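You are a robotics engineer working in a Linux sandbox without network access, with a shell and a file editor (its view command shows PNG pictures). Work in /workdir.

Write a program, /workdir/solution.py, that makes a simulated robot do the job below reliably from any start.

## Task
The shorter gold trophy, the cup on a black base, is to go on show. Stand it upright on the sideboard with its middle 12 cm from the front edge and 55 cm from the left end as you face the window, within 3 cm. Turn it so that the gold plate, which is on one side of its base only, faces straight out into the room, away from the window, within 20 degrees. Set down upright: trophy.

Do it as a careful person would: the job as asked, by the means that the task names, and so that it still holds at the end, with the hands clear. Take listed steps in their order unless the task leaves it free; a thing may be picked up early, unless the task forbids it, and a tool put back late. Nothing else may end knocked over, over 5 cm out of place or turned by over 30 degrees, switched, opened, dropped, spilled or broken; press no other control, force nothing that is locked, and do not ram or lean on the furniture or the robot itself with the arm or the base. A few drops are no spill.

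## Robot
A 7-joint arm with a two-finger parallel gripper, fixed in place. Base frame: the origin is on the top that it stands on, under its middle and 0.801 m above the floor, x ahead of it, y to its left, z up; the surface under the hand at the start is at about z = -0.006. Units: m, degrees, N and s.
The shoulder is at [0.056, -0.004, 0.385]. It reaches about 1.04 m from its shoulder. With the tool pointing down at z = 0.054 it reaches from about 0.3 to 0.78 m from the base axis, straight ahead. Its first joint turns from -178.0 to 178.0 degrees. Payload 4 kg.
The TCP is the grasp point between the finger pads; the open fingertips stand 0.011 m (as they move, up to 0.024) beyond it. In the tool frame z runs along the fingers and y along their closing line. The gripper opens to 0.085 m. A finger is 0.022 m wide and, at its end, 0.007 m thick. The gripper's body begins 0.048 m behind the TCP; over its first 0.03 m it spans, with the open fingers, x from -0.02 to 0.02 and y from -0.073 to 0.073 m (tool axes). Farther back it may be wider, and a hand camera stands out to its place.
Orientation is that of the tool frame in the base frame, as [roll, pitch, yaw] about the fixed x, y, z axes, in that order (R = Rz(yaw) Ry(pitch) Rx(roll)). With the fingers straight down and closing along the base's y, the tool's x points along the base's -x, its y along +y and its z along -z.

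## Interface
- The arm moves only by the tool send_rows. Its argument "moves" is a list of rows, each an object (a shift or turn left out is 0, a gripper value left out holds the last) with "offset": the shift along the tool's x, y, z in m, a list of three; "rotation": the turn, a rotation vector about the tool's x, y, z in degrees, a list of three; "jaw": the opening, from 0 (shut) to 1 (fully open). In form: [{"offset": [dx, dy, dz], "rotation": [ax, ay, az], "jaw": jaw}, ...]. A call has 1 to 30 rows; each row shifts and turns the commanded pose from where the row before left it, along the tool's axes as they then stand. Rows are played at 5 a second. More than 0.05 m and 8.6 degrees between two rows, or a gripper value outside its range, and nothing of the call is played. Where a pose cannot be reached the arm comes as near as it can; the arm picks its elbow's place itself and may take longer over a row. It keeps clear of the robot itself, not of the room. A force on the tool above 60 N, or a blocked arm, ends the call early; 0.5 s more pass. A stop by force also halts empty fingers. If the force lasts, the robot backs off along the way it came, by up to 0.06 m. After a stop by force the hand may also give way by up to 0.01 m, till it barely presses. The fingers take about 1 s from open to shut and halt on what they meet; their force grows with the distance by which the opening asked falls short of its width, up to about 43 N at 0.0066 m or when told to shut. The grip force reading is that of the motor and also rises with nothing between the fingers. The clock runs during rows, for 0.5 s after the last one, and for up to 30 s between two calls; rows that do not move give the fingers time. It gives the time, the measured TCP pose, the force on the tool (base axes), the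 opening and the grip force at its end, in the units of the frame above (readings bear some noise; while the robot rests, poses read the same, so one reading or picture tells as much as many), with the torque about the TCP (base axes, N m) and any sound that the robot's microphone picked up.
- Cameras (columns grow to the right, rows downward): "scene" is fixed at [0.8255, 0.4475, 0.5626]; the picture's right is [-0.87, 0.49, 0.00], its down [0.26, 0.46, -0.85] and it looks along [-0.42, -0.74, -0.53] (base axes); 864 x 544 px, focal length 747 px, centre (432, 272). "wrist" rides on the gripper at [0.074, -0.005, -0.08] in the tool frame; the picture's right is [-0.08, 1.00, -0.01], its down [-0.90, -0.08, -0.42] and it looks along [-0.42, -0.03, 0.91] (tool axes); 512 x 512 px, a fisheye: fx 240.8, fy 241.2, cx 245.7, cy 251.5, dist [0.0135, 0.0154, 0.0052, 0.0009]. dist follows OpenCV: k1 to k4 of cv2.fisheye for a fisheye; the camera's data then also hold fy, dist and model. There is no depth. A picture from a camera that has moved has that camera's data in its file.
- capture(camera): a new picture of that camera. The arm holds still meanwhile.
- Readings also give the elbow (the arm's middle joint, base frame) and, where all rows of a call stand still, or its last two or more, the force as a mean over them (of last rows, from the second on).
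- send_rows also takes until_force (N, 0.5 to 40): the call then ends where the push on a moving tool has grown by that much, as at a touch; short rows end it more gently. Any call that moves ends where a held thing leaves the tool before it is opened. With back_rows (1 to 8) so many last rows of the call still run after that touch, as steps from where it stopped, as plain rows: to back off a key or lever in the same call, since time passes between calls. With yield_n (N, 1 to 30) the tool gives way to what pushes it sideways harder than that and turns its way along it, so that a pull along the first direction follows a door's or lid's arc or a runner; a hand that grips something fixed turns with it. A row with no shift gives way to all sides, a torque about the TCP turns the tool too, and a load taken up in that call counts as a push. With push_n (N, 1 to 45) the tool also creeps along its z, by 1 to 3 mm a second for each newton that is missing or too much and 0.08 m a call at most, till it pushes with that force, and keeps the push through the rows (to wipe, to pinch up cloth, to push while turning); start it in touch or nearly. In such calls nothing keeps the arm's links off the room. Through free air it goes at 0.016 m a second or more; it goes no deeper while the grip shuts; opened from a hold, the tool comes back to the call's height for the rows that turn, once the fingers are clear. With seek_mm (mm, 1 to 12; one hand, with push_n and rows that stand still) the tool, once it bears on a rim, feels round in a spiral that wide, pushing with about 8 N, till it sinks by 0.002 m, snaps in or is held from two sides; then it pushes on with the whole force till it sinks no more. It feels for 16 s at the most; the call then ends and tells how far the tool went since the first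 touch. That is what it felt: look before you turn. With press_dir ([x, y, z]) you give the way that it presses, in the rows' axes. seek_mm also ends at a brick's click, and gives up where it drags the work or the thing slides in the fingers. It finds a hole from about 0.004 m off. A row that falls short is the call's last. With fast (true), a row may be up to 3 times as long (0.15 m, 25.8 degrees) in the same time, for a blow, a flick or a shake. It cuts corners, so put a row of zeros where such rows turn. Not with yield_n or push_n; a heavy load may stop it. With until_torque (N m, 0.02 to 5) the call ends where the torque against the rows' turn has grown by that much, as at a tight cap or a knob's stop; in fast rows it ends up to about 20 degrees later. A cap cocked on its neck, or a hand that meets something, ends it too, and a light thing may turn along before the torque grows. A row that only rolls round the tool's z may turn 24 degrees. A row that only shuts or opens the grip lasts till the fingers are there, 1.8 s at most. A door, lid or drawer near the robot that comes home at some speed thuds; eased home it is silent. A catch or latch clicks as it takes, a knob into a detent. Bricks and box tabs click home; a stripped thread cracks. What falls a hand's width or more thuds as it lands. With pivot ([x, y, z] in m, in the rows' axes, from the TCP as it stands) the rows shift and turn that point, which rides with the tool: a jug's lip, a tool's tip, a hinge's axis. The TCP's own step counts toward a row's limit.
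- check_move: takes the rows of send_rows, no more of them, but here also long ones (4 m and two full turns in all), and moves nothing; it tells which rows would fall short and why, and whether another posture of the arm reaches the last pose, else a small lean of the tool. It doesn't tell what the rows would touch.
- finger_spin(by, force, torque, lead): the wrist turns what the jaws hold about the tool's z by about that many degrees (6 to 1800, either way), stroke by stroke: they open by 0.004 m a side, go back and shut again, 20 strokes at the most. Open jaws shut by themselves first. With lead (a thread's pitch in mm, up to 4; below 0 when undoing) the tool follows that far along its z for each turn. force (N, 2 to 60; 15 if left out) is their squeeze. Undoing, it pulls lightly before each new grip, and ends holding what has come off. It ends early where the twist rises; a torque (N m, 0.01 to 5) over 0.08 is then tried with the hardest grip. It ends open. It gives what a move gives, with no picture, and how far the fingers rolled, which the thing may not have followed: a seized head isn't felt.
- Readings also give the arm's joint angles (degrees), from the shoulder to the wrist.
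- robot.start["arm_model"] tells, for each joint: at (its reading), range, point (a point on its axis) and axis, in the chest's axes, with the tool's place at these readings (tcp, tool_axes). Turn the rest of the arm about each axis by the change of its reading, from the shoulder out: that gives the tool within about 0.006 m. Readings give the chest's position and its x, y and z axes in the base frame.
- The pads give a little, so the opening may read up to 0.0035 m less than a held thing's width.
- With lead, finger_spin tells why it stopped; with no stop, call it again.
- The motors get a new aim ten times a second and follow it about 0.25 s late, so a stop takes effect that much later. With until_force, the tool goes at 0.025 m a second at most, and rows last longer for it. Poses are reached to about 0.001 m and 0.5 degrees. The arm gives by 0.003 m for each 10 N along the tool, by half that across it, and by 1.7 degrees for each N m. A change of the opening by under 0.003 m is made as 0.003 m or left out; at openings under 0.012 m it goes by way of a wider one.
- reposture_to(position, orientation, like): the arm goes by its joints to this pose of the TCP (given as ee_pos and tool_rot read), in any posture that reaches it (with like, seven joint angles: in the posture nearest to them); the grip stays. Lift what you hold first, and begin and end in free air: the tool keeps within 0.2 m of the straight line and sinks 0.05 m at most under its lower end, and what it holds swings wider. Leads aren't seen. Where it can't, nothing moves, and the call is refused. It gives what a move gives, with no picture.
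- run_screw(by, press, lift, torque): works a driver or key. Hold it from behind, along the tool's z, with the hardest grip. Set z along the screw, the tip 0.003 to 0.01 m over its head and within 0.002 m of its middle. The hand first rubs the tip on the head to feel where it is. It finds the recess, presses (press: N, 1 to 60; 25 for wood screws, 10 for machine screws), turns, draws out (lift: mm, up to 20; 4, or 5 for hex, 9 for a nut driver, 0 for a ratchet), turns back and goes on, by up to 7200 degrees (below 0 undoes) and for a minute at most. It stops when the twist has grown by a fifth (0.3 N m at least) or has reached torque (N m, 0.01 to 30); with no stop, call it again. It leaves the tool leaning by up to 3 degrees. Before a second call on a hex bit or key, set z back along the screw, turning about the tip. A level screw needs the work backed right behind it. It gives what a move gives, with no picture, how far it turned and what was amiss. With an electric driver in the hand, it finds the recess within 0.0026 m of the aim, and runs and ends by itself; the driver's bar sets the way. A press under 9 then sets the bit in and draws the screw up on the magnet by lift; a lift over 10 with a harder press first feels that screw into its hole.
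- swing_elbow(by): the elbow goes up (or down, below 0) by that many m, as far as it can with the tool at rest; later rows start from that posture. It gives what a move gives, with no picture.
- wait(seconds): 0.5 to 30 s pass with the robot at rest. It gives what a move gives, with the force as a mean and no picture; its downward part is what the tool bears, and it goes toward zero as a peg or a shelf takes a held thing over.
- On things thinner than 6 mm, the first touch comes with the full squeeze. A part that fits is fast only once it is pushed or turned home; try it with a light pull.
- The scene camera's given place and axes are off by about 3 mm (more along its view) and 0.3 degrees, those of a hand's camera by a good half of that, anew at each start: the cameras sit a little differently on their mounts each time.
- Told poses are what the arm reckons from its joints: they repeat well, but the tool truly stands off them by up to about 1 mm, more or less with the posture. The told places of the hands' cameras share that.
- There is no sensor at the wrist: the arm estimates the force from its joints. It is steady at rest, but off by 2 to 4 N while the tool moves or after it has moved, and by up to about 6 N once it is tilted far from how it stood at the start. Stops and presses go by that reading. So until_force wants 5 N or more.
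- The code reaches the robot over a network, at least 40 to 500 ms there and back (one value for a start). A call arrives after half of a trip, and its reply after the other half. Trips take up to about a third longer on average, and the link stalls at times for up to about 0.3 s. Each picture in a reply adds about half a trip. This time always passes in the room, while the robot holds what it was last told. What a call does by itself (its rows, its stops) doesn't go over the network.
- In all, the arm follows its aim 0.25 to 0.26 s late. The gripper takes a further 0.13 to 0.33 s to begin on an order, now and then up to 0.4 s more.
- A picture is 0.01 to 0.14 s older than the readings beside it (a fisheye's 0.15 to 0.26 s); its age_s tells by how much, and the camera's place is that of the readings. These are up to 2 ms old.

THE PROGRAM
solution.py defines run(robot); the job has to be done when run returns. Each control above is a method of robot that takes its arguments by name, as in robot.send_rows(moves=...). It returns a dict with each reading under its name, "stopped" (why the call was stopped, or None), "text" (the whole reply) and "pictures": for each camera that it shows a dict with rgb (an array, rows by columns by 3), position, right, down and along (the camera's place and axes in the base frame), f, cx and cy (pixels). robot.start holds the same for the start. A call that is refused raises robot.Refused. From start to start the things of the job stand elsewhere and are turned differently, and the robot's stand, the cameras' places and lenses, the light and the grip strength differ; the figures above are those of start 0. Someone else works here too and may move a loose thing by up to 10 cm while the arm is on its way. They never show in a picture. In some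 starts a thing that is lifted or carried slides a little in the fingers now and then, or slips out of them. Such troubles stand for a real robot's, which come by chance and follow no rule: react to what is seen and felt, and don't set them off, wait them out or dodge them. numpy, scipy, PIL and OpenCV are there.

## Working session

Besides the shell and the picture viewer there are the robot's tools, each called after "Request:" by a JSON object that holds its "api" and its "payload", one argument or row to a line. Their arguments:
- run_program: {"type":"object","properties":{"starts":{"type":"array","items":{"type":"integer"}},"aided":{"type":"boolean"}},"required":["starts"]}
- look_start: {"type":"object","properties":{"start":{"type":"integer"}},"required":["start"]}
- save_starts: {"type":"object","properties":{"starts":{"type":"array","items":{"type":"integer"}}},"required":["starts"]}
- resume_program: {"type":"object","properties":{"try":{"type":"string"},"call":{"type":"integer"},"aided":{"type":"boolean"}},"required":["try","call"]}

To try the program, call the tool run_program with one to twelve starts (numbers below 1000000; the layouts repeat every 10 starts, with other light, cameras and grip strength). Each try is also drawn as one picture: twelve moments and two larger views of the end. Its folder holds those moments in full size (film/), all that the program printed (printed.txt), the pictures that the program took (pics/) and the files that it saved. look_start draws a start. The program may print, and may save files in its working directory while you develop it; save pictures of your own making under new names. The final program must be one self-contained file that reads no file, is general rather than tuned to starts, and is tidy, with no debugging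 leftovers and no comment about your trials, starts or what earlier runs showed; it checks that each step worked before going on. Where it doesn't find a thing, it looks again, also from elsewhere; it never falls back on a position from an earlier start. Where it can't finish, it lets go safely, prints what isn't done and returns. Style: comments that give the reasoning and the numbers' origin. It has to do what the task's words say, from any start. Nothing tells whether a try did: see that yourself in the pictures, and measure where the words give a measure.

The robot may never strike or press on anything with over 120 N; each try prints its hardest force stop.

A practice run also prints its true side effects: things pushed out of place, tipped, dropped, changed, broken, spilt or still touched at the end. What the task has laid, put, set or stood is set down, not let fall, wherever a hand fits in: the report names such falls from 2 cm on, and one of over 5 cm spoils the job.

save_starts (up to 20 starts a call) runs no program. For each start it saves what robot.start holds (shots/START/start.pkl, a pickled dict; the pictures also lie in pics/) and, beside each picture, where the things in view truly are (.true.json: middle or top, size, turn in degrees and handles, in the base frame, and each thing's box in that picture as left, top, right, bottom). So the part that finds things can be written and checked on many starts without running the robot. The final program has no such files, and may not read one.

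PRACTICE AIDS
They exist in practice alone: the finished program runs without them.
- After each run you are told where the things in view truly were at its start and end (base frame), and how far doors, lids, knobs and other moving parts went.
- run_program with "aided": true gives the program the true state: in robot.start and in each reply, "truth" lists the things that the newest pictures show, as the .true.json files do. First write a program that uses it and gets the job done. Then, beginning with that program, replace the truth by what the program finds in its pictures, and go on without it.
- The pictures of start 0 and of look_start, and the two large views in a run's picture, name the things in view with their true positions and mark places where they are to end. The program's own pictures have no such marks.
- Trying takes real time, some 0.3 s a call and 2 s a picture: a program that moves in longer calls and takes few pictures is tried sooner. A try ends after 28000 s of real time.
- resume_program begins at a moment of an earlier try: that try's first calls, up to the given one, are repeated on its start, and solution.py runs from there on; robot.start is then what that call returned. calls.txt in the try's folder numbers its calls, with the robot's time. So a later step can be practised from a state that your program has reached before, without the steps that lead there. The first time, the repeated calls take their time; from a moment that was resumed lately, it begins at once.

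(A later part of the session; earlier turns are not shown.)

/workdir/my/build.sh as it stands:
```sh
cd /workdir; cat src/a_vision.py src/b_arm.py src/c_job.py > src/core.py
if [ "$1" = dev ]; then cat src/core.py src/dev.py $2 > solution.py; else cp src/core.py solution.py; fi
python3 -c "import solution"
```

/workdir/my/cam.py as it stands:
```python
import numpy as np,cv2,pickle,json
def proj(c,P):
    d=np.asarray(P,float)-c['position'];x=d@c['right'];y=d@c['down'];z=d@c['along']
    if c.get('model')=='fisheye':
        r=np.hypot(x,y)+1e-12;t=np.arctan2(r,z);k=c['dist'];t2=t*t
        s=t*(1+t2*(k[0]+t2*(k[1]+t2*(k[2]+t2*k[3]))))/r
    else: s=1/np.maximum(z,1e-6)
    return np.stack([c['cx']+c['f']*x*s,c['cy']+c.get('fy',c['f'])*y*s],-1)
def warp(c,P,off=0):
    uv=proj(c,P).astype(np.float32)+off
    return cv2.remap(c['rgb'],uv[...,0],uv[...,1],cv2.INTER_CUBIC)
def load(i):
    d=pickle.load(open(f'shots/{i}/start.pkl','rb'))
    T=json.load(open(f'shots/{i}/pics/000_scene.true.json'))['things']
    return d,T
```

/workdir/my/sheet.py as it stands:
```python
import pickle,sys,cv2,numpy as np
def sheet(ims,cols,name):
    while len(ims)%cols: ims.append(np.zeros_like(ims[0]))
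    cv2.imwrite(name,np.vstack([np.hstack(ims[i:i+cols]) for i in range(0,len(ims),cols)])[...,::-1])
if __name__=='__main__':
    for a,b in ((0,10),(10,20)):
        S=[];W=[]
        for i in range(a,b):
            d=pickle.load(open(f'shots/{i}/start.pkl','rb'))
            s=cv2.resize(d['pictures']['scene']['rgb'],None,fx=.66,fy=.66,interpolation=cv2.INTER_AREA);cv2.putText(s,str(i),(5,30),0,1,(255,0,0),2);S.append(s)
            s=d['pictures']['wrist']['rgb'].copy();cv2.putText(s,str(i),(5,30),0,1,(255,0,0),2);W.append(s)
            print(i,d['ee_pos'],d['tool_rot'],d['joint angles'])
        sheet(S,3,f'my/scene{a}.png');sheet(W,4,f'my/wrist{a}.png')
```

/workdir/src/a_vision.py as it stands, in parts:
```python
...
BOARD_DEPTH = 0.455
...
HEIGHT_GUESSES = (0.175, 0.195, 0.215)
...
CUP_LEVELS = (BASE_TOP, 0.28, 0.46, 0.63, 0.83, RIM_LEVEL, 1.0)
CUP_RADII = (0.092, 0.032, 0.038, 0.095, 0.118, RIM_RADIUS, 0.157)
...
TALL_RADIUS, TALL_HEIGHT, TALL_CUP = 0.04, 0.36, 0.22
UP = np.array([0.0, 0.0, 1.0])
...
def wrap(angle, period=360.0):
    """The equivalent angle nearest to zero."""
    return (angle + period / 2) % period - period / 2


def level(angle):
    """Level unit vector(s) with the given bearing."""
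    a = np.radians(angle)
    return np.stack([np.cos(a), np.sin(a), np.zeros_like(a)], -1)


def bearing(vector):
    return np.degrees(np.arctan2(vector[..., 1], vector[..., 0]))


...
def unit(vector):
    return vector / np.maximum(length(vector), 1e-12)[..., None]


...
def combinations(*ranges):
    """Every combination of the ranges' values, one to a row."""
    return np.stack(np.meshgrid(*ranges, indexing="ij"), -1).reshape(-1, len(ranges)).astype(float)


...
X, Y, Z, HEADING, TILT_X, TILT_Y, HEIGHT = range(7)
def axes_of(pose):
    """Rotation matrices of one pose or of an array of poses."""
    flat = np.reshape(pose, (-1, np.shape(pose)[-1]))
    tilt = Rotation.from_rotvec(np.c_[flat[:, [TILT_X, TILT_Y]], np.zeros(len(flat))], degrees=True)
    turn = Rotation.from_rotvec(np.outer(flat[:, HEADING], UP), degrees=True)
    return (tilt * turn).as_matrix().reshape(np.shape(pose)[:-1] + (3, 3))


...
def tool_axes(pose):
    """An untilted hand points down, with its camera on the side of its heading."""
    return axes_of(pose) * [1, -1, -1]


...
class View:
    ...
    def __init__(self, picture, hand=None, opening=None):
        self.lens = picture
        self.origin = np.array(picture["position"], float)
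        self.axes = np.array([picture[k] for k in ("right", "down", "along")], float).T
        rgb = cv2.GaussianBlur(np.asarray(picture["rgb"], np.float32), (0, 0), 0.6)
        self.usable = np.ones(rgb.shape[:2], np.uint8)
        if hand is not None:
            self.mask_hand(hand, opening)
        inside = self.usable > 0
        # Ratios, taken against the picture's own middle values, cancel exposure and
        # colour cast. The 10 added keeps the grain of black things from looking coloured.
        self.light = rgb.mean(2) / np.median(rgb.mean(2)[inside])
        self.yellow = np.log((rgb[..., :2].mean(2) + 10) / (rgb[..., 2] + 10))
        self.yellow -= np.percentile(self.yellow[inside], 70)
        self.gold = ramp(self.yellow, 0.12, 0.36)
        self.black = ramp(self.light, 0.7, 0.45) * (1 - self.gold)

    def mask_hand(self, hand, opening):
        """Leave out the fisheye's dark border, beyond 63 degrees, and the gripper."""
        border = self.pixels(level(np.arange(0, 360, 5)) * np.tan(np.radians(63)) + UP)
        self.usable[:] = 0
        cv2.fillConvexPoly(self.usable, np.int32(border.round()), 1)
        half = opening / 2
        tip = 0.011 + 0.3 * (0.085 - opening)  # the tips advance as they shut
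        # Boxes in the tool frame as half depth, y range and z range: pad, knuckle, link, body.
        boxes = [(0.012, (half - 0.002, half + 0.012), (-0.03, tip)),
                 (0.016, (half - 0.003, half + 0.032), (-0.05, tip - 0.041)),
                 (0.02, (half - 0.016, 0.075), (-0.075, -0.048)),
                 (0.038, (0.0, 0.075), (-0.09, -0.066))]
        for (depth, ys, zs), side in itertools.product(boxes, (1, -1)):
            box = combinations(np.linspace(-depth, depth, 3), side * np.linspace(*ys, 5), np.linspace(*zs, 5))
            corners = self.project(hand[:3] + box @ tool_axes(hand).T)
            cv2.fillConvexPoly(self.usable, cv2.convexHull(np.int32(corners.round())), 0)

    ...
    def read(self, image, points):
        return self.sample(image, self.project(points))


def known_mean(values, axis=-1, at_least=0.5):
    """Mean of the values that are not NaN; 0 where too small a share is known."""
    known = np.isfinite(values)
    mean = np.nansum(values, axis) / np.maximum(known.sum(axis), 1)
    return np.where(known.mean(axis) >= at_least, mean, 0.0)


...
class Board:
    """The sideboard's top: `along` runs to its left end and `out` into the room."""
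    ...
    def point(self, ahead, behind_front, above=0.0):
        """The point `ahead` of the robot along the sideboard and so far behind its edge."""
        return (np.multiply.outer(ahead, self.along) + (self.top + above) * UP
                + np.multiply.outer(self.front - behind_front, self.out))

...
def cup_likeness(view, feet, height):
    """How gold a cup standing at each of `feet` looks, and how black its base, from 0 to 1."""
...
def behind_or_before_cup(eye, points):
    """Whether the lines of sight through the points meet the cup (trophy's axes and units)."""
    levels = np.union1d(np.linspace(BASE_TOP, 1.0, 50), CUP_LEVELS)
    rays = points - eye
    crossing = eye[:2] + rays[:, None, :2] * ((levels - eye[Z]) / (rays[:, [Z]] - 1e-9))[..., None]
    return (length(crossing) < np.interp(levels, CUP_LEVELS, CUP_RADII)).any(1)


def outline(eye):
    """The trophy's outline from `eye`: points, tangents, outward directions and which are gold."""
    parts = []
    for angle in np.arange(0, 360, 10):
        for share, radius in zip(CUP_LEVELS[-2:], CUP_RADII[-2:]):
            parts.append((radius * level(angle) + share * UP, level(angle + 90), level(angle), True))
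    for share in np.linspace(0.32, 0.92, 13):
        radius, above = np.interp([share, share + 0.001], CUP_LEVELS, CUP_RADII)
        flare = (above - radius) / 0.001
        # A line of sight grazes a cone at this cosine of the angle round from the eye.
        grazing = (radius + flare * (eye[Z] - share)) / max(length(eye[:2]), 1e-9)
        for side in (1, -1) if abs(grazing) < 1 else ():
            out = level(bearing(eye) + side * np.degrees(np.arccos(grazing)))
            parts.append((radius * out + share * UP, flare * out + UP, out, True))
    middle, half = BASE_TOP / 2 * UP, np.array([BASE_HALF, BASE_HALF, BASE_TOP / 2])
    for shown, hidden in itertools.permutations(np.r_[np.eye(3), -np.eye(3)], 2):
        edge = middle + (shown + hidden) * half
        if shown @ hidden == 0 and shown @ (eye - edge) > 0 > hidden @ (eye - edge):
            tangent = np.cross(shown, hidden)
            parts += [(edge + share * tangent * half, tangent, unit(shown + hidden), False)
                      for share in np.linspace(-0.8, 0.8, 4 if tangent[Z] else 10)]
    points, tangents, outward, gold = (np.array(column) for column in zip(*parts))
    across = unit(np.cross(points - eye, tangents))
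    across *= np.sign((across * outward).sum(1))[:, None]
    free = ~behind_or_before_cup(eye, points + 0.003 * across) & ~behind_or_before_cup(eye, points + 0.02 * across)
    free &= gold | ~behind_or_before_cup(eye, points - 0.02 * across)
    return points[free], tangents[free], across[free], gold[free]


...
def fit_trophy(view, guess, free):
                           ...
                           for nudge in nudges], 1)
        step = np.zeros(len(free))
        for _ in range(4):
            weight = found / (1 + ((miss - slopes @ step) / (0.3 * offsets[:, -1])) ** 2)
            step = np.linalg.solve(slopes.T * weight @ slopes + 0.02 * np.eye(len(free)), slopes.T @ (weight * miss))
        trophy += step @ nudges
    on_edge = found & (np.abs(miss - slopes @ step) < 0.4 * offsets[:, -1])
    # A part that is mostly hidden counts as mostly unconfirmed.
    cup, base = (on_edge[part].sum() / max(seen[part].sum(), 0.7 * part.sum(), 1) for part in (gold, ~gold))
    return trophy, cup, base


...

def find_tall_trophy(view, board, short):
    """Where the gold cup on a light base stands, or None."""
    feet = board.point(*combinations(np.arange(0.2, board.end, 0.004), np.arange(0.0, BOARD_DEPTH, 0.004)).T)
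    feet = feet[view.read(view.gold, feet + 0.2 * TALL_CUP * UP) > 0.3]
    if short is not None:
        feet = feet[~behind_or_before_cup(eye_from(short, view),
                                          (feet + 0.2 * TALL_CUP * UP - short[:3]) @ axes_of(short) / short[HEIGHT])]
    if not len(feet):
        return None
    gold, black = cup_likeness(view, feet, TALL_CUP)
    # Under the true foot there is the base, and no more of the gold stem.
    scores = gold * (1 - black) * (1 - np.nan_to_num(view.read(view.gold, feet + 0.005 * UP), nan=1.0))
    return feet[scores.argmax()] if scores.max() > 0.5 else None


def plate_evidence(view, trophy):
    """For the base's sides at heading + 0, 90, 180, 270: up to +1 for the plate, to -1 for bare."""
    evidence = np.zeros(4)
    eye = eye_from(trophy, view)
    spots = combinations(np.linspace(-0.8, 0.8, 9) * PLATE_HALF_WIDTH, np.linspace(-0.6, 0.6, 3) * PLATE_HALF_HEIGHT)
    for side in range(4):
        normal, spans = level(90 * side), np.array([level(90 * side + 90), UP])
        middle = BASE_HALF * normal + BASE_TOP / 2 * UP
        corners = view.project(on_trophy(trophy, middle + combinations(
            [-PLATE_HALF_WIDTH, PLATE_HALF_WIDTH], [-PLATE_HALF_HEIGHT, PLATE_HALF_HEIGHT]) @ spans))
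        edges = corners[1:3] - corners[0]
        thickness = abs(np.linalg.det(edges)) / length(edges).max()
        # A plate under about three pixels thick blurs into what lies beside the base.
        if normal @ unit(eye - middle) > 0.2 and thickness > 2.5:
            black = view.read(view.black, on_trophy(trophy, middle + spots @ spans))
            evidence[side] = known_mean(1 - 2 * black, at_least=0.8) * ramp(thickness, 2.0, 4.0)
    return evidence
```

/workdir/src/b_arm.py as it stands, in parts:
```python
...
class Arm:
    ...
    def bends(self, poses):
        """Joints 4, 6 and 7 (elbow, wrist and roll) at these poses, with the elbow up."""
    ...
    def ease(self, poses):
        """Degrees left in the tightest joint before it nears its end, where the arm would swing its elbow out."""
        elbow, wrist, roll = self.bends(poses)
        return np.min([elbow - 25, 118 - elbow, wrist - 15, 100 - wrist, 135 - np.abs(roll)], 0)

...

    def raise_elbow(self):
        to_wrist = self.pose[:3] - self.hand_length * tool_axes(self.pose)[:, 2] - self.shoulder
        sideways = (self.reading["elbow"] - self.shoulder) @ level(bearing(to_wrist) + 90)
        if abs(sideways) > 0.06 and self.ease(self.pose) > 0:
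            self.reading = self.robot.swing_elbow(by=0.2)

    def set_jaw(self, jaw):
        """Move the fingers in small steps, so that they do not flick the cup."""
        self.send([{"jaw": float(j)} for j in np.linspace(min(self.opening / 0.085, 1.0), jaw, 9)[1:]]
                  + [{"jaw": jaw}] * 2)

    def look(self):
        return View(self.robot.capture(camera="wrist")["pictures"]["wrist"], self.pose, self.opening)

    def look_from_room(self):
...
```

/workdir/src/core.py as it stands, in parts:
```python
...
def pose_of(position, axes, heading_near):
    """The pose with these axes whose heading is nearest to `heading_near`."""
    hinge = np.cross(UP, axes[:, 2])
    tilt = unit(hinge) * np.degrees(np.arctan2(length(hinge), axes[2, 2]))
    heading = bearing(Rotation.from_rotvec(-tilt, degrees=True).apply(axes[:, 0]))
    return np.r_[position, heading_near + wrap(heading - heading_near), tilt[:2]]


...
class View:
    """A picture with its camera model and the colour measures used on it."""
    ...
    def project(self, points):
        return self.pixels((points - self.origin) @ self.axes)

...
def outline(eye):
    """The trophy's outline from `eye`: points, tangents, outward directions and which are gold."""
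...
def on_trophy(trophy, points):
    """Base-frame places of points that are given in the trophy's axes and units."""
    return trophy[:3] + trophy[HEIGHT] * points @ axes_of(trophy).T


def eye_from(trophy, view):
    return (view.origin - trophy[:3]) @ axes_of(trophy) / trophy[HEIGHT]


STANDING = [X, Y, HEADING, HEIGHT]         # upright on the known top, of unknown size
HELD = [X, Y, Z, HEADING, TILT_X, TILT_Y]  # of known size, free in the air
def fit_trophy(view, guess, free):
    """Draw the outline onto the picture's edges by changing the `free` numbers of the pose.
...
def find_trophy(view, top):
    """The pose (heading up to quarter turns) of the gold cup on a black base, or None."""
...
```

```bash
cd /workdir; grep -v '^ *$' runs/005_start0/printed.txt | head -48 | cut -c1-210; echo; grep -v '^ *$' runs/005_start3/printed.txt | cut -c1-210 | grep -v cap
```

```text
1 send_rows 13 3.5 [0.4805, -0.0065, 0.4101] [ -16   17  -21   87    6   77 -116] F [2.7, -0.5, 0.5] 0.085 0.1   ([0.531, -0.16, 0.085], 109.0, 0, [-0.006, 0.177])
2 send_rows 22 8.8 [0.5493, -0.0073, 0.4101] [-33   9 -36 106  11  37 -10] F [0.9, -0.8, 0.8] 0.085 0.0   ([0.531, -0.16, 0.085], 109.0, 0, [-0.006, 0.177])
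   > travel bends [107.  37.  -0.]
3 cap wrist ([0.531, -0.16, 0.085], 109.0, 0, [-0.006, 0.177])
4 send_rows 7 11.8 [0.5515, 0.1054, 0.4104] [-14  12 -37 103  27  42 -38] F [0.5, -0.6, 0.5] 0.085 0.0   ([0.531, -0.16, 0.085], 109.0, 0, [-0.006, 0.177])
   > travel bends [104.  39. -27.]
5 cap wrist ([0.531, -0.16, 0.085], 109.0, 0, [-0.006, 0.177])
6 send_rows 11 15.6 [0.8008, 0.0324, 0.4096] [-12  36 -28  76  42  30 -34] F [1.0, -0.6, 0.6] 0.085 0.1   ([0.531, -0.16, 0.085], 109.0, 0, [-0.006, 0.177])
7 swing_elbow 0 17.1 [0.8006, 0.0325, 0.41] [ -9  35 -22  77  34  29 -29] F [0.9, -0.3, 0.1] 0.085 0.0  [('out of reach, approached as far as the arm can', 'row 1')] ([0.531, -0.16, 0.085], 109.0, 0, [-0.006, 0
   > travel bends [77. 25. -9.]
8 cap wrist ([0.531, -0.16, 0.085], 109.0, 0, [-0.006, 0.177])
9 send_rows 11 21.0 [0.618, -0.1453, 0.4102] [-53  22 -45  96  13  34   6] F [1.0, -0.3, 0.6] 0.085 0.2   ([0.531, -0.16, 0.085], 109.0, 0, [-0.006, 0.177])
10 swing_elbow 0 22.5 [0.6178, -0.1456, 0.4092] [-47  20 -36  96   6  33  12] F [0.5, -0.2, 1.1] 0.085 0.1  [('out of reach, approached as far as the arm can', 'row 1')] ([0.531, -0.16, 0.085], 109.0, 0, [-0.00
   > travel bends [97. 34. 33.]
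11 cap wrist ([0.531, -0.16, 0.085], 109.0, 0, [-0.006, 0.177])
   > note True [ 0.5356 -0.1569 -0.0065 19.4352  0.      0.      0.1822] plate [ 0.68 -1.    0.    0.  ] tall [ 0.8094 -0.2112 -0.0065]
   > note True [ 0.5348 -0.1602 -0.0065 19.2112  0.      0.      0.1828] plate [ 0.68 -1.   -1.    0.  ] tall [ 0.8094 -0.2112 -0.0065]
   > note True [ 0.5282 -0.1612 -0.0065 18.1016  0.      0.      0.181 ] plate [ 0.68 -1.   -1.    0.  ] tall [ 0.7847 -0.2669 -0.0065]
   > note True [ 0.5275 -0.1664 -0.0065 25.4957  0.      0.      0.1773] plate [ 0.68 -1.   -1.    0.  ] tall [ 0.7847 -0.2669 -0.0065]
   > note False [ 0.5275 -0.1664 -0.0065 25.4957  0.      0.      0.1773] plate [ 0.68 -1.   -1.    0.  ] tall [ 0.7847 -0.2669 -0.0065]
   > note True [ 0.5279 -0.1609 -0.0065 20.2495  0.      0.      0.1792] plate [ 0.68 -1.   -1.    0.  ] tall [ 0.7847 -0.2669 -0.0065]
   > survey heading -0.73 front 0.1431 end 1.2603 top -0.0065 goal [ 0.7105  0.0141 -0.0065] low 996
   > plan_grip (array([   0.5279,   -0.1609,    0.1621, -138.9952,   -0.    ,    0.    ]), np.float64(69.0252104094734)) gap 0.067
12 send_rows 26 31.9 [0.5285, -0.1605, 0.2222] [ -13   36   10   92   -8   52 -113] F [0.7, -0.3, 1.0] 0.085 0.1   ([0.531, -0.16, 0.085], 109.0, 0, [-0.006, 0.177])
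   > travel bends [  92.   52. -119.]
13 cap wrist ([0.531, -0.16, 0.085], 109.0, 0, [-0.006, 0.177])
   > note True [ 0.5332 -0.1585 -0.0065 19.6279  0.      0.      0.1834] plate [ 0.68 -1.   -1.    0.  ] tall [ 0.7806 -0.2748 -0.0065]
14 send_rows 10 35.9 [0.5334, -0.1585, 0.1967] [ -12   39   10   93   -8   49 -114] F [1.8, -0.2, -0.2] 0.085 0.0   ([0.531, -0.16, 0.085], 109.0, 0, [-0.006, 0.177])
15 cap wrist ([0.531, -0.16, 0.085], 109.0, 0, [-0.006, 0.177])
   > note True [ 0.5331 -0.1587 -0.0065 18.5331  0.      0.      0.1833] plate [ 0.68 -1.   -1.    0.  ] tall [ 0.7806 -0.2748 -0.0065]
16 send_rows 11 40.1 [0.5325, -0.1588, 0.1652] [ -12   42   10   94   -9   45 -113] F [0.9, 0.3, 0.3] 0.085 0.1   ([0.531, -0.16, 0.085], 109.0, 0, [-0.006, 0.177])
17 send_rows 10 43.8 [0.5325, -0.1588, 0.1656] [ -12   42   10   95   -9   45 -113] F [0.8, 0.2, 0.9] 0.0628 42.0   ([0.531, -0.16, 0.085], 109.0, 0, [-0.006, 0.177])
18 send_rows 7 46.1 [0.5323, -0.159, 0.1801] [ -12   40   10   94   -9   47 -113] F [0.7, 0.9, -2.8] 0.0628 41.8   ([0.53, -0.16, 0.1], 109.0, 0, [0.008, 0.191])
19 cap wrist ([0.53, -0.16, 0.1], 109.0, 0, [0.008, 0.191])
   > see_held False [ 0.5329 -0.1589  0.008  18.5331  0.     -0.      0.1833] rim [-0.0005 -0.0004 -0.0075]
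20 send_rows 19 50.3 [0.5325, -0.1588, 0.1659] [ -12   42   10   94   -9   45 -113] F [0.8, 0.3, -1.3] 0.0628 41.7 stopped in row 13: the force on the tool changed by as much as was asked; the commanded po  ([0
21 send_rows 10 54.1 [0.533, -0.1589, 0.1662] [ -12   42   10   94   -9   45 -113] F [0.8, 0.4, 0.5] 0.0827 0.0   ([0.531, -0.16, 0.085], 109.0, 0, [-0.006, 0.177])
22 send_rows 9 56.7 [0.533, -0.1586, 0.2252] [ -11   36   12   92   -8   53 -113] F [1.5, 0.3, -0.6] 0.0827 0.0   ([0.531, -0.16, 0.085], 109.0, 0, [-0.006, 0.177])
23 cap wrist ([0.531, -0.16, 0.085], 109.0, 0, [-0.006, 0.177])
   > note True [ 0.5334 -0.1591 -0.0065 18.9318  0.      0.      0.1832] plate [ 0.68 -1.   -1.    0.  ] tall [ 0.7806 -0.2748 -0.0065]
   > plan_grip (array([   0.5334,   -0.1591,    0.1661, -138.5936,   -0.    ,    0.    ]), np.float64(70.34288696725557)) gap 0.069
24 send_rows 6 60.0 [0.5329, -0.1582, 0.2262] [ -11   36   12   91   -8   54 -113] F [0.8, 0.2, -0.7] 0.0827 0.1   ([0.531, -0.16, 0.085], 109.0, 0, [-0.006, 0.177])
   > travel bends [  91.   54. -120.]
25 cap wrist ([0.531, -0.16, 0.085], 109.0, 0, [-0.006, 0.177])
   > note True [ 0.5334 -0.159  -0.0065 19.0983  0.      0.      0.1829] plate [ 0.68 -1.   -1.    0.  ] tall [ 0.7806 -0.2708 -0.0065]
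26 send_rows 11 64.3 [0.5336, -0.1593, 0.1967] [ -12   39   11   93   -9   49 -112] F [1.0, -0.9, 0.8] 0.0827 0.0   ([0.531, -0.16, 0.085], 109.0, 0, [-0.006, 0.177])
27 cap wrist ([0.531, -0.16, 0.085], 109.0, 0, [-0.006, 0.177])
   > note True [ 0.5334 -0.159  -0.0065 18.9947  0.      0.      0.1831] plate [ 0.68 -1.   -1.    0.  ] tall [ 0.7806 -0.2708 -0.0065]

1 send_rows 8 2.4 [0.352, 0.3259, 0.4098] [ 40  18 -11  84   4  78 102] F [1.2, 0.1, -0.4] 0.0851 0.0   ([0.592, 0.537, 0.096], -102.0, 0, [-0.001, 0.193])
2 send_rows 22 7.6 [0.4043, 0.373, 0.4099] [ 53   9   4 104   3  38  -8] F [-1.5, -0.9, -0.3] 0.0851 0.0   ([0.592, 0.537, 0.096], -102.0, 0, [-0.001, 0.193])
   > travel bends [104.  38.  -9.]
4 send_rows 7 10.3 [0.3232, 0.4607, 0.4098] [ 72  13   6  99  16  42 -34] F [-0.3, -1.2, 0.2] 0.0851 0.2   ([0.592, 0.537, 0.096], -102.0, 0, [-0.001, 0.193])
   > travel bends [ 99.  42. -36.]
6 send_rows 11 13.8 [0.5546, 0.5791, 0.4105] [ 54  36   3  73  10  27 -17] F [-1.6, 2.1, 1.8] 0.0851 0.1   ([0.592, 0.537, 0.096], -102.0, 0, [-0.001, 0.193])
   > travel bends [ 73.  28. -19.]
8 send_rows 11 17.3 [0.5454, 0.3245, 0.4108] [ 18  18 -15  96  -4  32  14] F [1.3, 2.5, -0.9] 0.0851 0.1   ([0.592, 0.537, 0.096], -102.0, 0, [-0.001, 0.193])
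   > travel bends [97. 33. 22.]
   > note True [ 0.5916  0.5368 -0.0029 77.8167  0.      0.      0.1904] plate [0. 0. 0. 0.] tall [ 0.752   0.343  -0.0029]
   > note True [ 0.5934  0.5364 -0.0029 77.3302  0.      0.      0.1933] plate [ 0.    0.06 -1.    0.  ] tall [ 0.752   0.343  -0.0029]
   > note True [ 0.5941  0.5414 -0.0029 75.2642  0.      0.      0.194 ] plate [ 0.    0.06 -1.    0.  ] tall [ 0.7436  0.3461 -0.0029]
   > note True [ 0.5909  0.5415 -0.0029 80.6873  0.      0.      0.197 ] plate [ 0.    0.27 -1.    0.  ] tall [ 0.7436  0.3461 -0.0029]
   > note False [ 0.5909  0.5415 -0.0029 80.6873  0.      0.      0.197 ] plate [ 0.    0.27 -1.    0.  ] tall [ 0.7436  0.3461 -0.0029]
   > note True [ 0.5924  0.542  -0.0029 77.6654  0.      0.      0.1926] plate [ 0.    0.27 -1.    0.  ] tall [ 0.752   0.343  -0.0029]
   > survey heading 42.98 front 0.1462 end 1.2523 top -0.0029 goal [ 0.4959  0.498  -0.0029] low 792
10 send_rows 15 24.7 [0.3984, 0.4902, 0.2496] [ 42  41 -22  82  20  49  35] F [0.7, -1.2, -0.1] 0.0851 0.0   ([0.592, 0.537, 0.096], -102.0, 0, [-0.001, 0.193])
11 swing_elbow 0 26.1 [0.3984, 0.4901, 0.2498] [ 48  39 -11  82  10  47  42] F [0.8, -1.4, 0.0] 0.0851 0.0  [('out of reach, approached as far as the arm can', 'row 1')] ([0.592, 0.537, 0.096], -102.0, 0, [-0.0
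   > travel bends [83. 47. 50.]
   > note True [ 0.59    0.5378 -0.0029 78.8547  0.      0.      0.1933] plate [ 0.    1.08 -1.    0.  ] tall [ 0.5494  0.5369 -0.0029]
Not done, the trophy is not on show: the trophy stands where the hand cannot take it safely.
```

```bash
cd /workdir; cat > my/lg.py <<'E'
import sys,pickle,glob;sys.path[:0]=['/workdir/my','/workdir/src']
from core import *
import core
from sheet import sheet
np.set_printoptions(precision=4,suppress=True,linewidth=200)
def handpose(d):
    R=Rotation.from_euler('xyz',d['tool_rot'],degrees=True).as_matrix()
    return pose_of(d['ee_pos'],R*[1,-1,-1],0)
def log(run): return pickle.load(open(glob.glob(f'/workdir/runs/{run}*/log.pkl')[0] if '/' not in run else run,'rb'))
def view(L,i):
    r=L[i][2];st=r.get('state',r)
    if 'wrist' not in r['pictures']: return View(r['pictures']['scene'])
    return View(r['pictures']['wrist'],handpose(st),st['width'])
def overlay(v,t,size=400,img=None):
    p,_,_,g=outline(eye_from(t,v));px=v.project(on_trophy(t,p))
    c=(px.min(0)+px.max(0))/2;h=(px.max(0)-px.min(0)).max()*.6;s=size/2/h
    im=v.lens['rgb'].copy() if img is None else np.dstack([np.uint8(np.clip(img,0,1)*255)]*3);im[v.usable==0,2]=160
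    im=cv2.warpAffine(im,np.array([[s,0,size/2-s*c[0]],[0,s,size/2-s*c[1]]]),(size,size),flags=cv2.INTER_CUBIC)
    for q,k in zip(px,g): cv2.circle(im,tuple(np.int32((q-c)*s+size/2+.5)),1,(255,0,0) if k else (0,255,0),-1)
    return im
E
cat > my/t3.py <<'E'
from lg import *
L=log('005_start0');ims=[]
for i,z in ((15,-.0065),(19,.008)):
    v=view(L,i);t,c,b=fit_trophy(v,[0.5329,-0.1589,z,18.5331,0,0,.1833],HELD);print(t,c,b);ims.append(overlay(v,t))
ims.append(overlay(v,t,img=v.gold))
v=view(log('005_start3'),12);t=find_trophy(v,-.0029);print(fit_trophy(v,t,STANDING));ims.append(overlay(v,t))
sheet(ims,4,'/workdir/my/w.png')
E
python3 my/t3.py
```

```text
[ 0.5318 -0.1597 -0.0064 19.0019 -0.3296  0.4332  0.1833] 0.9375 0.868421052631579
[ 0.532  -0.1594  0.0066 18.9912 -0.3943  0.6613  0.1833] 0.576923076923077 0.925
(array([  0.5901,   0.5378,  -0.0029, -11.0895,   0.    ,   0.    ,   0.1933]), np.float64(0.7678571428571429), np.float64(0.9772727272727273))
```

View /workdir/my/w.png

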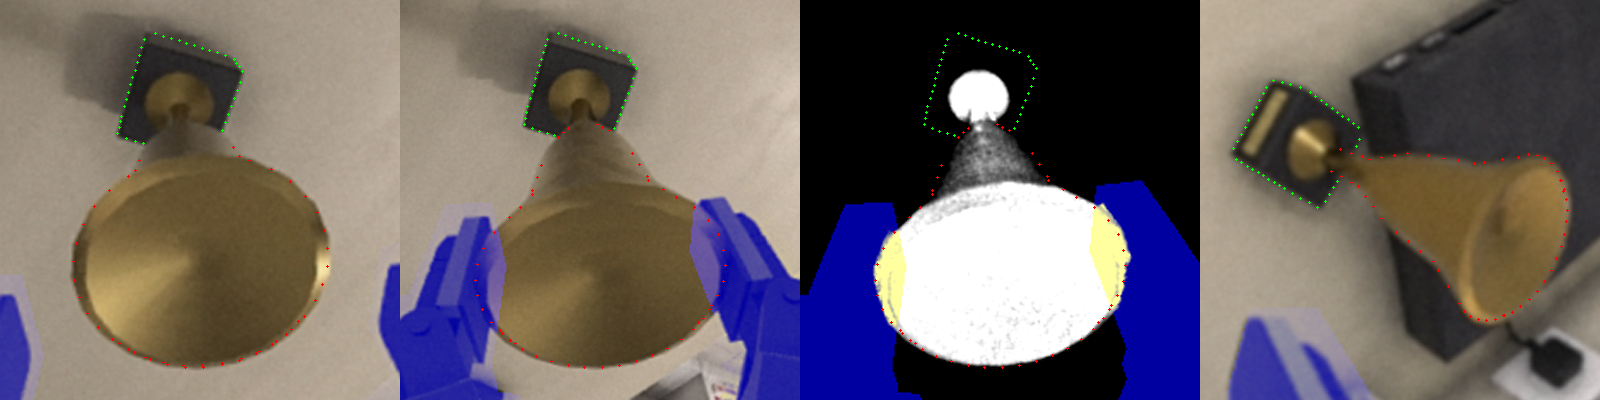

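```bash
cd /workdir; cat > my/ed.py <<'E'
def edit(path,*pairs):
    s=open('/workdir/src/'+path).read()
    for a,b in pairs:
        assert s.count(a)==1,(s.count(a),a)
        s=s.replace(a,b)
    open('/workdir/src/'+path,'w').write(s)
def between(path,a,b,new):
    s=open('/workdir/src/'+path).read()
    i=s.index(a);j=s.index(b,i) if b else len(s)
    open('/workdir/src/'+path,'w').write(s[:i]+new+s[j:])
E
cd my; python3 - <<'E'
from ed import *
edit('a_vision.py',
("""        self.usable = np.ones(rgb.shape[:2], np.uint8)
""","""        self.field = np.ones(rgb.shape[:2], np.uint8)
"""),
("inside = self.usable > 0","inside = self.field > 0"),
("""* (1 - self.gold)

""","""* (1 - self.gold)
        # The gripper has no gold on it: a gold patch in its place is the cup, between the fingers.
        cup = ndimage.binary_opening((self.gold > 0.7) & (self.light > 0.15), iterations=3)
        self.usable = np.uint8(inside | ndimage.binary_dilation(cup, iterations=7))

"""),
("""        self.usable[:] = 0
        cv2.fillConvexPoly(self.usable, np""","""        self.field[:] = 0
        cv2.fillConvexPoly(self.field, np"""),
("cv2.fillConvexPoly(self.usable, cv2","cv2.fillConvexPoly(self.field, cv2"),
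("""    for angle in np.arange(0, 360, 10):
        for share, radius in zip(CUP_LEVELS[-2:], CUP_RADII[-2:]):
            parts.append((radius * level(angle) + share * UP, level(angle + 90), level(angle), True))
    for share in np.linspace(0.32, 0.92, 13):
""","""    for ring, spacing in ((0, 24), (-2, 10), (-1, 10)):  # the cup's foot, rim and lip
        for angle in np.arange(0, 360, spacing):
            parts.append((CUP_RADII[ring] * level(angle) + CUP_LEVELS[ring] * UP, level(angle + 90), level(angle), True))
    # From steeply above, the cup's flanks mirror the top and show no clear edge.
    for share in np.linspace(0.42, 0.92, 11) if unit(eye - 0.6 * UP)[Z] < 0.85 else ():
"""),
("for part in (gold, ~gold))","\n                 for part in (points[:, Z] > 0.3, points[:, Z] <= 0.3))"),
("1) \n                 for part","1)\n                 for part"),
)
between('a_vision.py','def find_tall_trophy','def plate_evidence','''def find_tall_trophy(view, board, short):
    """Where the gold cup on a light base stands, or None."""
    feet = board.point(*combinations(np.arange(0.2, board.end, 0.003), np.arange(0.0, BOARD_DEPTH, 0.003)).T)
    feet = feet[view.read(view.gold, feet + 0.2 * TALL_CUP * UP) > 0.3]
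    for share in (0.2, 0.5, 0.7, 0.9) if short is not None else ():
        stem = (feet + share * TALL_CUP * UP - short[:3]) @ axes_of(short) / short[HEIGHT]
        feet = feet[~behind_or_before_cup(eye_from(short, view), stem)]
    if not len(feet):
        return None
    gold, black = cup_likeness(view, feet, TALL_CUP)
    # The cup's foot, unlike the plate or the stem, is a gold disc about 3.5 cm wide.
    on_foot, round_foot = (known_mean(view.read(view.gold, feet[:, None] + 0.175 * TALL_CUP * UP
                                                + radius * level(np.arange(0, 360, 30))), at_least=0.9)
                           for radius in (0.012, 0.024))
    scores = gold * (1 - black) * (on_foot - round_foot)
    return feet[scores.argmax()] if scores.max() > 0.35 else None


''')
between('b_arm.py','    def raise_elbow','    def set_jaw','''    def raise_elbow(self):
        """The elbow drifts sideways as the hand travels; bring it back over the line to the wrist."""
        pose, joints = self.pose, self.reading["joint angles"]
        toward = bearing(pose[:3] - self.hand_length * tool_axes(pose)[:, 2] - self.shoulder)
        if abs((self.reading["elbow"] - self.shoulder) @ level(toward + 90)) > 0.06 and self.ease(pose) > 0:
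            elbow, wrist, roll = self.bends(pose)
            like = [float(angle) for angle in (toward, abs(joints[1]), 0, elbow, joints[4], wrist, roll)]
            try:
                self.reading = self.robot.reposture_to(position=self.reading["ee_pos"],
                                                       orientation=self.reading["tool_rot"], like=like)
            except self.robot.Refused:
                self.reading = self.robot.swing_elbow(by=0.1)

''')
edit('b_arm.py',('[{"jaw": jaw}] * 2','[{"jaw": jaw}] * 3'),('jaw, 9)[1:]','jaw, 4)[1:]'))
E
sh build.sh dev; cat > t4.py <<'E'
from lg import *
from cam import load
import json
TOP={0:(.114,-.081,-1),3:(.128,.011,43),6:(.09,-.064,45),7:(.071,-.019,7),9:(.092,-.011,48.6)}
TALL={}
for i in range(20):
    for t in load(i)[1]:
        if t['name']=='trophy' and t['size'][2]>.25: TALL[i%10]=(*t['centre'][:2],wrap(t['yaw']+180))
for k,(x,y,a) in TOP.items(): TALL.setdefault(k,(*(np.array([x,y,0])+.684*level(a)-.19*level(a+90))[:2],a))
print(TALL)
for i in range(20):
    if i%10 not in TALL: continue
    d,T=load(i);x,y,a=TALL[i%10];z=T[0]['foot_top_z'][0];p=np.array([x,y,z])
    b=Board(a,p@level(a+90)+.415,p@level(a)+.466,z);o=[]
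    for v in View(d['pictures']['scene']),View(d['pictures']['wrist'],handpose(d),.085):
        t=T[0];s=np.r_[t['centre'][:2],z,0,0,0,t['size'][2]]
        f=find_tall_trophy(v,b,s);o.append(None if f is None else ((f-p)[:2]*1000).round())
    print(i,*o,end='; ')
E
cd ..; python3 my/t4.py
```

```text
{1: (0.654, 0.37, 44.0), 3: (0.758, 0.339, 43.0), 8: (0.655, 0.34, 44.0), 9: (0.687, 0.377, 48.0), 0: (0.796, -0.277, -1.0), 2: (0.747, 0.283, 41.0), 4: (0.667, 0.378, 47.0), 6: (np.float64(0.7080113267570426), np.float64(0.28531074990615446), 45), 7: (np.float64(0.7730567429696422), np.float64(-0.12422513792273034), 7)}
0 [8. 4.] None; 1 None None; 2 [ 5. -2.] None; 3 [-5.  9.] None; 4 [14. -5.] None; 6 None None; 7 None None; 8 [-1. -4.] None; 9 [ -6. -10.] None; 10 [-7.  1.] None; 11 [-0. -3.] None; 12 [ 7. -9.] [3. 0.]; 13 [-1.  0.] None; 14 [7. 5.] [5. 3.]; 16 [ 0. -2.] None; 17 None None; 18 [-5.  1.] [-1.  0.]; 19 [-0. -3.] None; 
```

Request:
{"api": "run_program", "payload": {
  "starts": [0,3,8],
  "aided": true
}}

```text
start 0: the program ran to its end; ended at 83 s after 33 calls; force stops 0; side effects: none; picture: runs/006_start0/film.png
truly, at the start (base frame, m): trophy middle [0.531, -0.16, 0.085], turned 109.0 degrees; sideboard top top [0.114, -0.081, -0.006], turned 179.0 degrees
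truly, at the end (base frame, m): trophy middle [0.712, 0.012, 0.085], turned 180.0 degrees; sideboard top top [0.114, -0.081, -0.006], turned 179.0 degrees; disc player power button middle [0.893, -0.003, 0.024], slid to -0.0 (shut 0.0, open 0.003); disc player play button middle [0.928, -0.004, 0.024], slid to -0.0 (shut 0.0, open 0.003)
truly, parts that move: disc player power button slides from 0 (shut) to 3 (open) mm: -0 at the start, -0 to -0 on the way, -0 at the end; disc player play button slides from 0 (shut) to 3 (open) mm: -0 at the start, -0 to -0 on the way, -0 at the end

start 3: the program ran to its end; ended at 70 s after 30 calls; force stops 0; side effects: none; picture: runs/006_start3/film.png
truly, at the start (base frame, m): trophy middle [0.592, 0.537, 0.096], turned -102.0 degrees; sideboard top top [0.128, 0.011, -0.001], turned -137.0 degrees; trophy middle [0.758, 0.339, 0.161], turned -137.0 degrees
truly, at the end (base frame, m): trophy middle [0.495, 0.492, 0.096], turned -137.0 degrees; sideboard top top [0.128, 0.011, -0.001], turned -137.0 degrees; disc player play button middle [0.664, 0.628, 0.029], slid to -0.0 (shut 0.0, open 0.003); disc player eject button middle [0.728, 0.687, 0.029], slid to -0.0 (shut 0.0, open 0.003)
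truly, parts that move: disc player power button slides from 0 (shut) to 3 (open) mm: -0 at the start, -0 to -0 on the way, -0 at the end; disc player play button slides from 0 (shut) to 3 (open) mm: -0 at the start, -0 to -0 on the way, -0 at the end; disc player eject button slides from 0 (shut) to 3 (open) mm: -0 at the start, -0 to -0 on the way, -0 at the end; disc tray slides from 0 (shut) to 148 (open) mm: 0 at the start, 0 to 0 on the way, 0 at the end

start 8: the program ran to its end; ended at 182 s after 101 calls; force stops 0; side effects: none; picture: runs/006_start8/film.png
truly, at the start (base frame, m): trophy middle [0.513, 0.215, 0.096], turned -165.0 degrees; trophy middle [0.655, 0.34, 0.161], turned -136.0 degrees
truly, at the end (base frame, m): trophy middle [0.396, 0.487, 0.096], turned -136.0 degrees; disc player power button middle [0.53, 0.602, 0.027], slid to -0.0 (shut 0.0, open 0.003); disc player play button middle [0.555, 0.627, 0.027], slid to -0.0 (shut 0.0, open 0.003); disc player eject button middle [0.618, 0.687, 0.027], slid to -0.0 (shut 0.0, open 0.003)
truly, parts that move: disc player power button slides from 0 (shut) to 3 (open) mm: -0 at the start, -0 to -0 on the way, -0 at the end; disc player play button slides from 0 (shut) to 3 (open) mm: -0 at the start, -0 to -0 on the way, -0 at the end; disc player eject button slides from 0 (shut) to 3 (open) mm: -0 at the start, -0 to -0 on the way, -0 at the end; louvred window shutter slides from 0 (shut) to 560 (open) mm: 0 at the start, 0 to 0 on the way, 0 at the end; disc tray slides from 0 (shut) to 148 (open) mm: 0 at the start, 0 to 0 on the way, 0 at the end
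```

```bash
cd /workdir; grep -v '^ *$' runs/006_start8/printed.txt | grep -E "plan_grip|see_held|survey|repost|swing|Done|Not done|stopped|note False" | cut -c1-200; echo;  grep -B2 -m3 see_held runs/006_start8/printed.txt | cut -c1-200
```

```text
2 reposture_to 0 5.7 [0.3457, 0.3323, 0.4097] [ 38  19 -16  83   5  78 100] F [1.4, 0.2, 0.6] 0.0851 0.1   ([0.513, 0.215, 0.096], -165.0, 0, [-0.003, 0.194])
   > note False [ 0.5118  0.2146 -0.0029 14.8119  0.      0.      0.1957] plate [ 0.    0.79 -1.    0.  ] tall [ 0.6546  0.3367 -0.0029]
   > note False [ 0.5174  0.2125 -0.0029 15.2377  0.      0.      0.1963] plate [ 0.    1.15 -1.    0.  ] tall [ 0.661   0.3387 -0.0029]
   > survey heading 44.20 front 0.1960 end 1.1737 top -0.0029 goal [ 0.3942  0.4893 -0.0029] low 989
   > plan_grip (array([  0.5162,   0.212 ,   0.1822, 135.1666, -14.101 , -14.1832]), np.float64(30.484290696579876)) gap 0.033
12 reposture_to 0 29.2 [0.5168, 0.2105, 0.2422] [ 30  35 -10  95  33  53  76] F [0.9, 0.3, 0.3] 0.0851 0.0   ([0.513, 0.215, 0.096], -165.0, 0, [-0.003, 0.194])
   > note False [ 0.5129  0.2172 -0.0029 15.2207  0.      0.      0.1953] plate [ 0.    1.03 -1.    0.  ] tall [ 0.659   0.3451 -0.0029]
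   > plan_grip (array([  0.5146,   0.2154,   0.1818, 135.5965, -13.9941, -14.2886]), np.float64(29.693790303469825)) gap 0.037
   > note False [ 0.5127  0.2172 -0.0029 14.4954  0.      0.      0.1954] plate [ 0.    0.71 -1.    0.  ] tall [ 0.659   0.3451 -0.0029]
   > plan_grip (array([  0.5139,   0.2162,   0.1815, 135.6596, -10.4838, -10.728 ]), np.float64(30.00280032327953)) gap 0.032
   > note False [ 0.5126  0.2171 -0.0029 13.9512  0.      0.      0.1955] plate [ 0.    0.55 -1.    0.  ] tall [ 0.6547  0.3451 -0.0029]
   > plan_grip (array([  0.5146,   0.2156,   0.1818, 135.6167, -13.9891, -14.2935]), np.float64(29.783824290312708)) gap 0.037
   > note False [ 0.5129  0.2171 -0.0029 14.4355  0.      0.      0.1951] plate [ 0.    0.38 -1.    0.  ] tall [ 0.6547  0.3451 -0.0029]
   > note False [ 0.5129  0.2172 -0.0029 14.3441  0.      0.      0.1952] plate [ 0.    0.19 -1.    0.  ] tall [ 0.6568  0.343  -0.0029]
   > plan_grip (array([  0.5146,   0.2155,   0.1818, 135.6124, -13.9902, -14.2925]), np.float64(29.853935014688147)) gap 0.037
   > note False [ 0.5129  0.2174 -0.0029 14.449   0.      0.      0.1953] plate [ 0.    0.84 -2.    0.  ] tall [ 0.659   0.3451 -0.0029]
   > plan_grip (array([  0.5145,   0.2156,   0.1818, 135.6202, -13.9882, -14.2944]), np.float64(30.3393665220772)) gap 0.037
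   > note False [ 0.513   0.2171 -0.0029 14.2466  0.      0.      0.1953] plate [ 0.    0.54 -2.    0.  ] tall [ 0.659   0.3451 -0.0029]
   > plan_grip (array([  0.5152,   0.2149,   0.1818, 135.5155, -14.0143, -14.2688]), np.float64(29.979103060055422)) gap 0.036
   > note False [ 0.5127  0.2176 -0.0029 14.4548  0.      0.      0.1953] plate [ 0.    0.96 -2.    0.  ] tall [ 0.659   0.3451 -0.0029]
   > plan_grip (array([  0.5148,   0.2156,   0.1818, 135.6063, -13.9917, -14.291 ]), np.float64(30.326648081690735)) gap 0.037
   > note False [ 0.5131  0.2171 -0.0029 14.3068  0.      0.      0.1953] plate [ 0.    0.59 -2.    0.  ] tall [ 0.6568  0.343  -0.0029]
   > plan_grip (array([  0.5148,   0.2146,   0.1817, 135.5099, -14.0157, -14.2674]), np.float64(29.61739208588898)) gap 0.036
   > note False [ 0.5128  0.2172 -0.0029 14.6386  0.      0.      0.1951] plate [ 0.    0.96 -2.    0.  ] tall [ 0.659   0.3451 -0.0029]
   > plan_grip (array([  0.5138,   0.2161,   0.1814, 135.6424, -10.487 , -10.7248]), np.float64(30.109377183053937)) gap 0.032
   > see_held True [ 0.5117  0.2195  0.013  15.8336  0.95    0.8817  0.1953] rim [-0.0017  0.0007 -0.0069]
   > see_held True [ 0.4639  0.3299  0.0115 19.0957 -0.1474  0.0926  0.1953] rim [-0.0015  0.0004 -0.0071]
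   > see_held True [ 0.4142  0.443   0.012  35.0678  0.2821  0.0887  0.1953] rim [-0.0025  0.0002 -0.0065]
   > see_held True [ 0.3936  0.4902  0.0126 44.1948 -0.1425  0.09    0.1953] rim [-0.0022  0.0007 -0.0066]
96 send_rows 20 173.1 [0.3938, 0.4895, 0.1827] [ 54  50 -18  76  36  58  78] F [3.2, 1.0, 0.2] 0.0673 45.4 stopped in row 14: the force on the tool changed by as much as was asked; the commanded po  (
Done: the trophy stands 12.2 cm from the front edge and 54.9 cm from the left end, its plate 1 degrees from straight out.

88 send_rows 7 155.4 [0.5143, 0.2157, 0.1972] [ 27  38 -11  97  30  47  79] F [2.1, -0.5, -2.9] 0.0673 45.7   ([0.514, 0.216, 0.111], -165.0, 0, [0.012, 0.209])
89 cap wrist ([0.514, 0.215, 0.11], -165.0, 0, [0.012, 0.209])
   > see_held True [ 0.5117  0.2195  0.013  15.8336  0.95    0.8817  0.1953] rim [-0.0017  0.0007 -0.0069]
90 send_rows 22 160.7 [0.4644, 0.3297, 0.1957] [ 41  42 -12  90  31  53  69] F [3.0, -0.6, -0.1] 0.0673 45.4   ([0.465, 0.328, 0.109], -161.0, 1, [0.01, 0.208])
91 cap wrist ([0.465, 0.328, 0.109], -161.0, 1, [0.01, 0.208])
   > see_held True [ 0.4639  0.3299  0.0115 19.0957 -0.1474  0.0926  0.1953] rim [-0.0015  0.0004 -0.0071]
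92 send_rows 22 166.0 [0.4139, 0.4422, 0.1964] [ 51  47 -16  81  34  57  74] F [3.1, -0.5, 0.1] 0.0677 45.6   ([0.415, 0.441, 0.11], -145.0, 1, [0.011, 0.209])
93 cap wrist ([0.415, 0.441, 0.11], -145.0, 1, [0.011, 0.209])
   > see_held True [ 0.4142  0.443   0.012  35.0678  0.2821  0.0887  0.1953] rim [-0.0025  0.0002 -0.0065]
```

```bash
cd /workdir; grep -B1 "note False" runs/006_start8/printed.txt | grep cap | cut -c1-14 | tr '\n' ' '; head -3 runs/006_start8/printed.txt | cut -c1-100; grep -E "^1[0-2] " runs/006_start8/printed.txt | cut -c1-100; cat > my/t3.py <<'E'
from lg import *
L=log('006_start8');ims=[]
for i in (13,15):
    v=view(L,i);t,c,b=fit_trophy(v,[0.513,0.216,-.003,15,0,0,.195],STANDING);print(t,c,b,[cup_likeness(v,t[None,:3],h) for h in HEIGHT_GUESSES]);ims.append(overlay(v,t))
ims.append(overlay(v,t,img=v.gold));ims.append(overlay(v,t,img=v.black))
sheet(ims,4,'/workdir/my/w.png')
E
python3 my/t3.py
```

```text
15 cap wrist ( 22 cap wrist ( 29 cap wrist ( 36 cap wrist ( 41 cap wrist ( 46 cap wrist ( 53 cap wrist ( 62 cap wrist ( 69 cap wrist ( 78 cap wrist ( 1 send_rows 12 3.2 [0.3462, 0.3322, 0.4101] [ 15  26 -54  83  21  82  85] F [0.7, -2.3, 1.5] 0.0851 
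2 reposture_to 0 5.7 [0.3457, 0.3323, 0.4097] [ 38  19 -16  83   5  78 100] F [1.4, 0.2, 0.6] 0.0851
3 send_rows 22 10.7 [0.3977, 0.3796, 0.4104] [ 50   9   0 104   5  38 -10] F [1.9, 1.3, 2.5] 0.0851 
10 cap wrist ([0.513, 0.215, 0.096], -165.0, 0, [-0.003, 0.194])
11 send_rows 21 27.9 [0.5166, 0.2107, 0.2424] [ 23  36 -21  95  40  56  70] F [3.2, -0.4, 1.2] 0.085
12 reposture_to 0 29.2 [0.5168, 0.2105, 0.2422] [ 30  35 -10  95  33  53  76] F [0.9, 0.3, 0.3] 0.08
[ 0.5128  0.2172 -0.003  14.3789  0.      0.      0.1955] 1.0 0.5740740740740741 [(array([0.6406]), array([1.])), (array([0.8925]), array([1.])), (array([0.6076]), array([1.]))]
[ 0.5133  0.2166 -0.003  15.0123  0.      0.      0.1956] 0.75 0.3392857142857143 [(array([0.6999]), array([1.])), (array([0.9856]), array([1.])), (array([0.6793]), array([1.]))]
```

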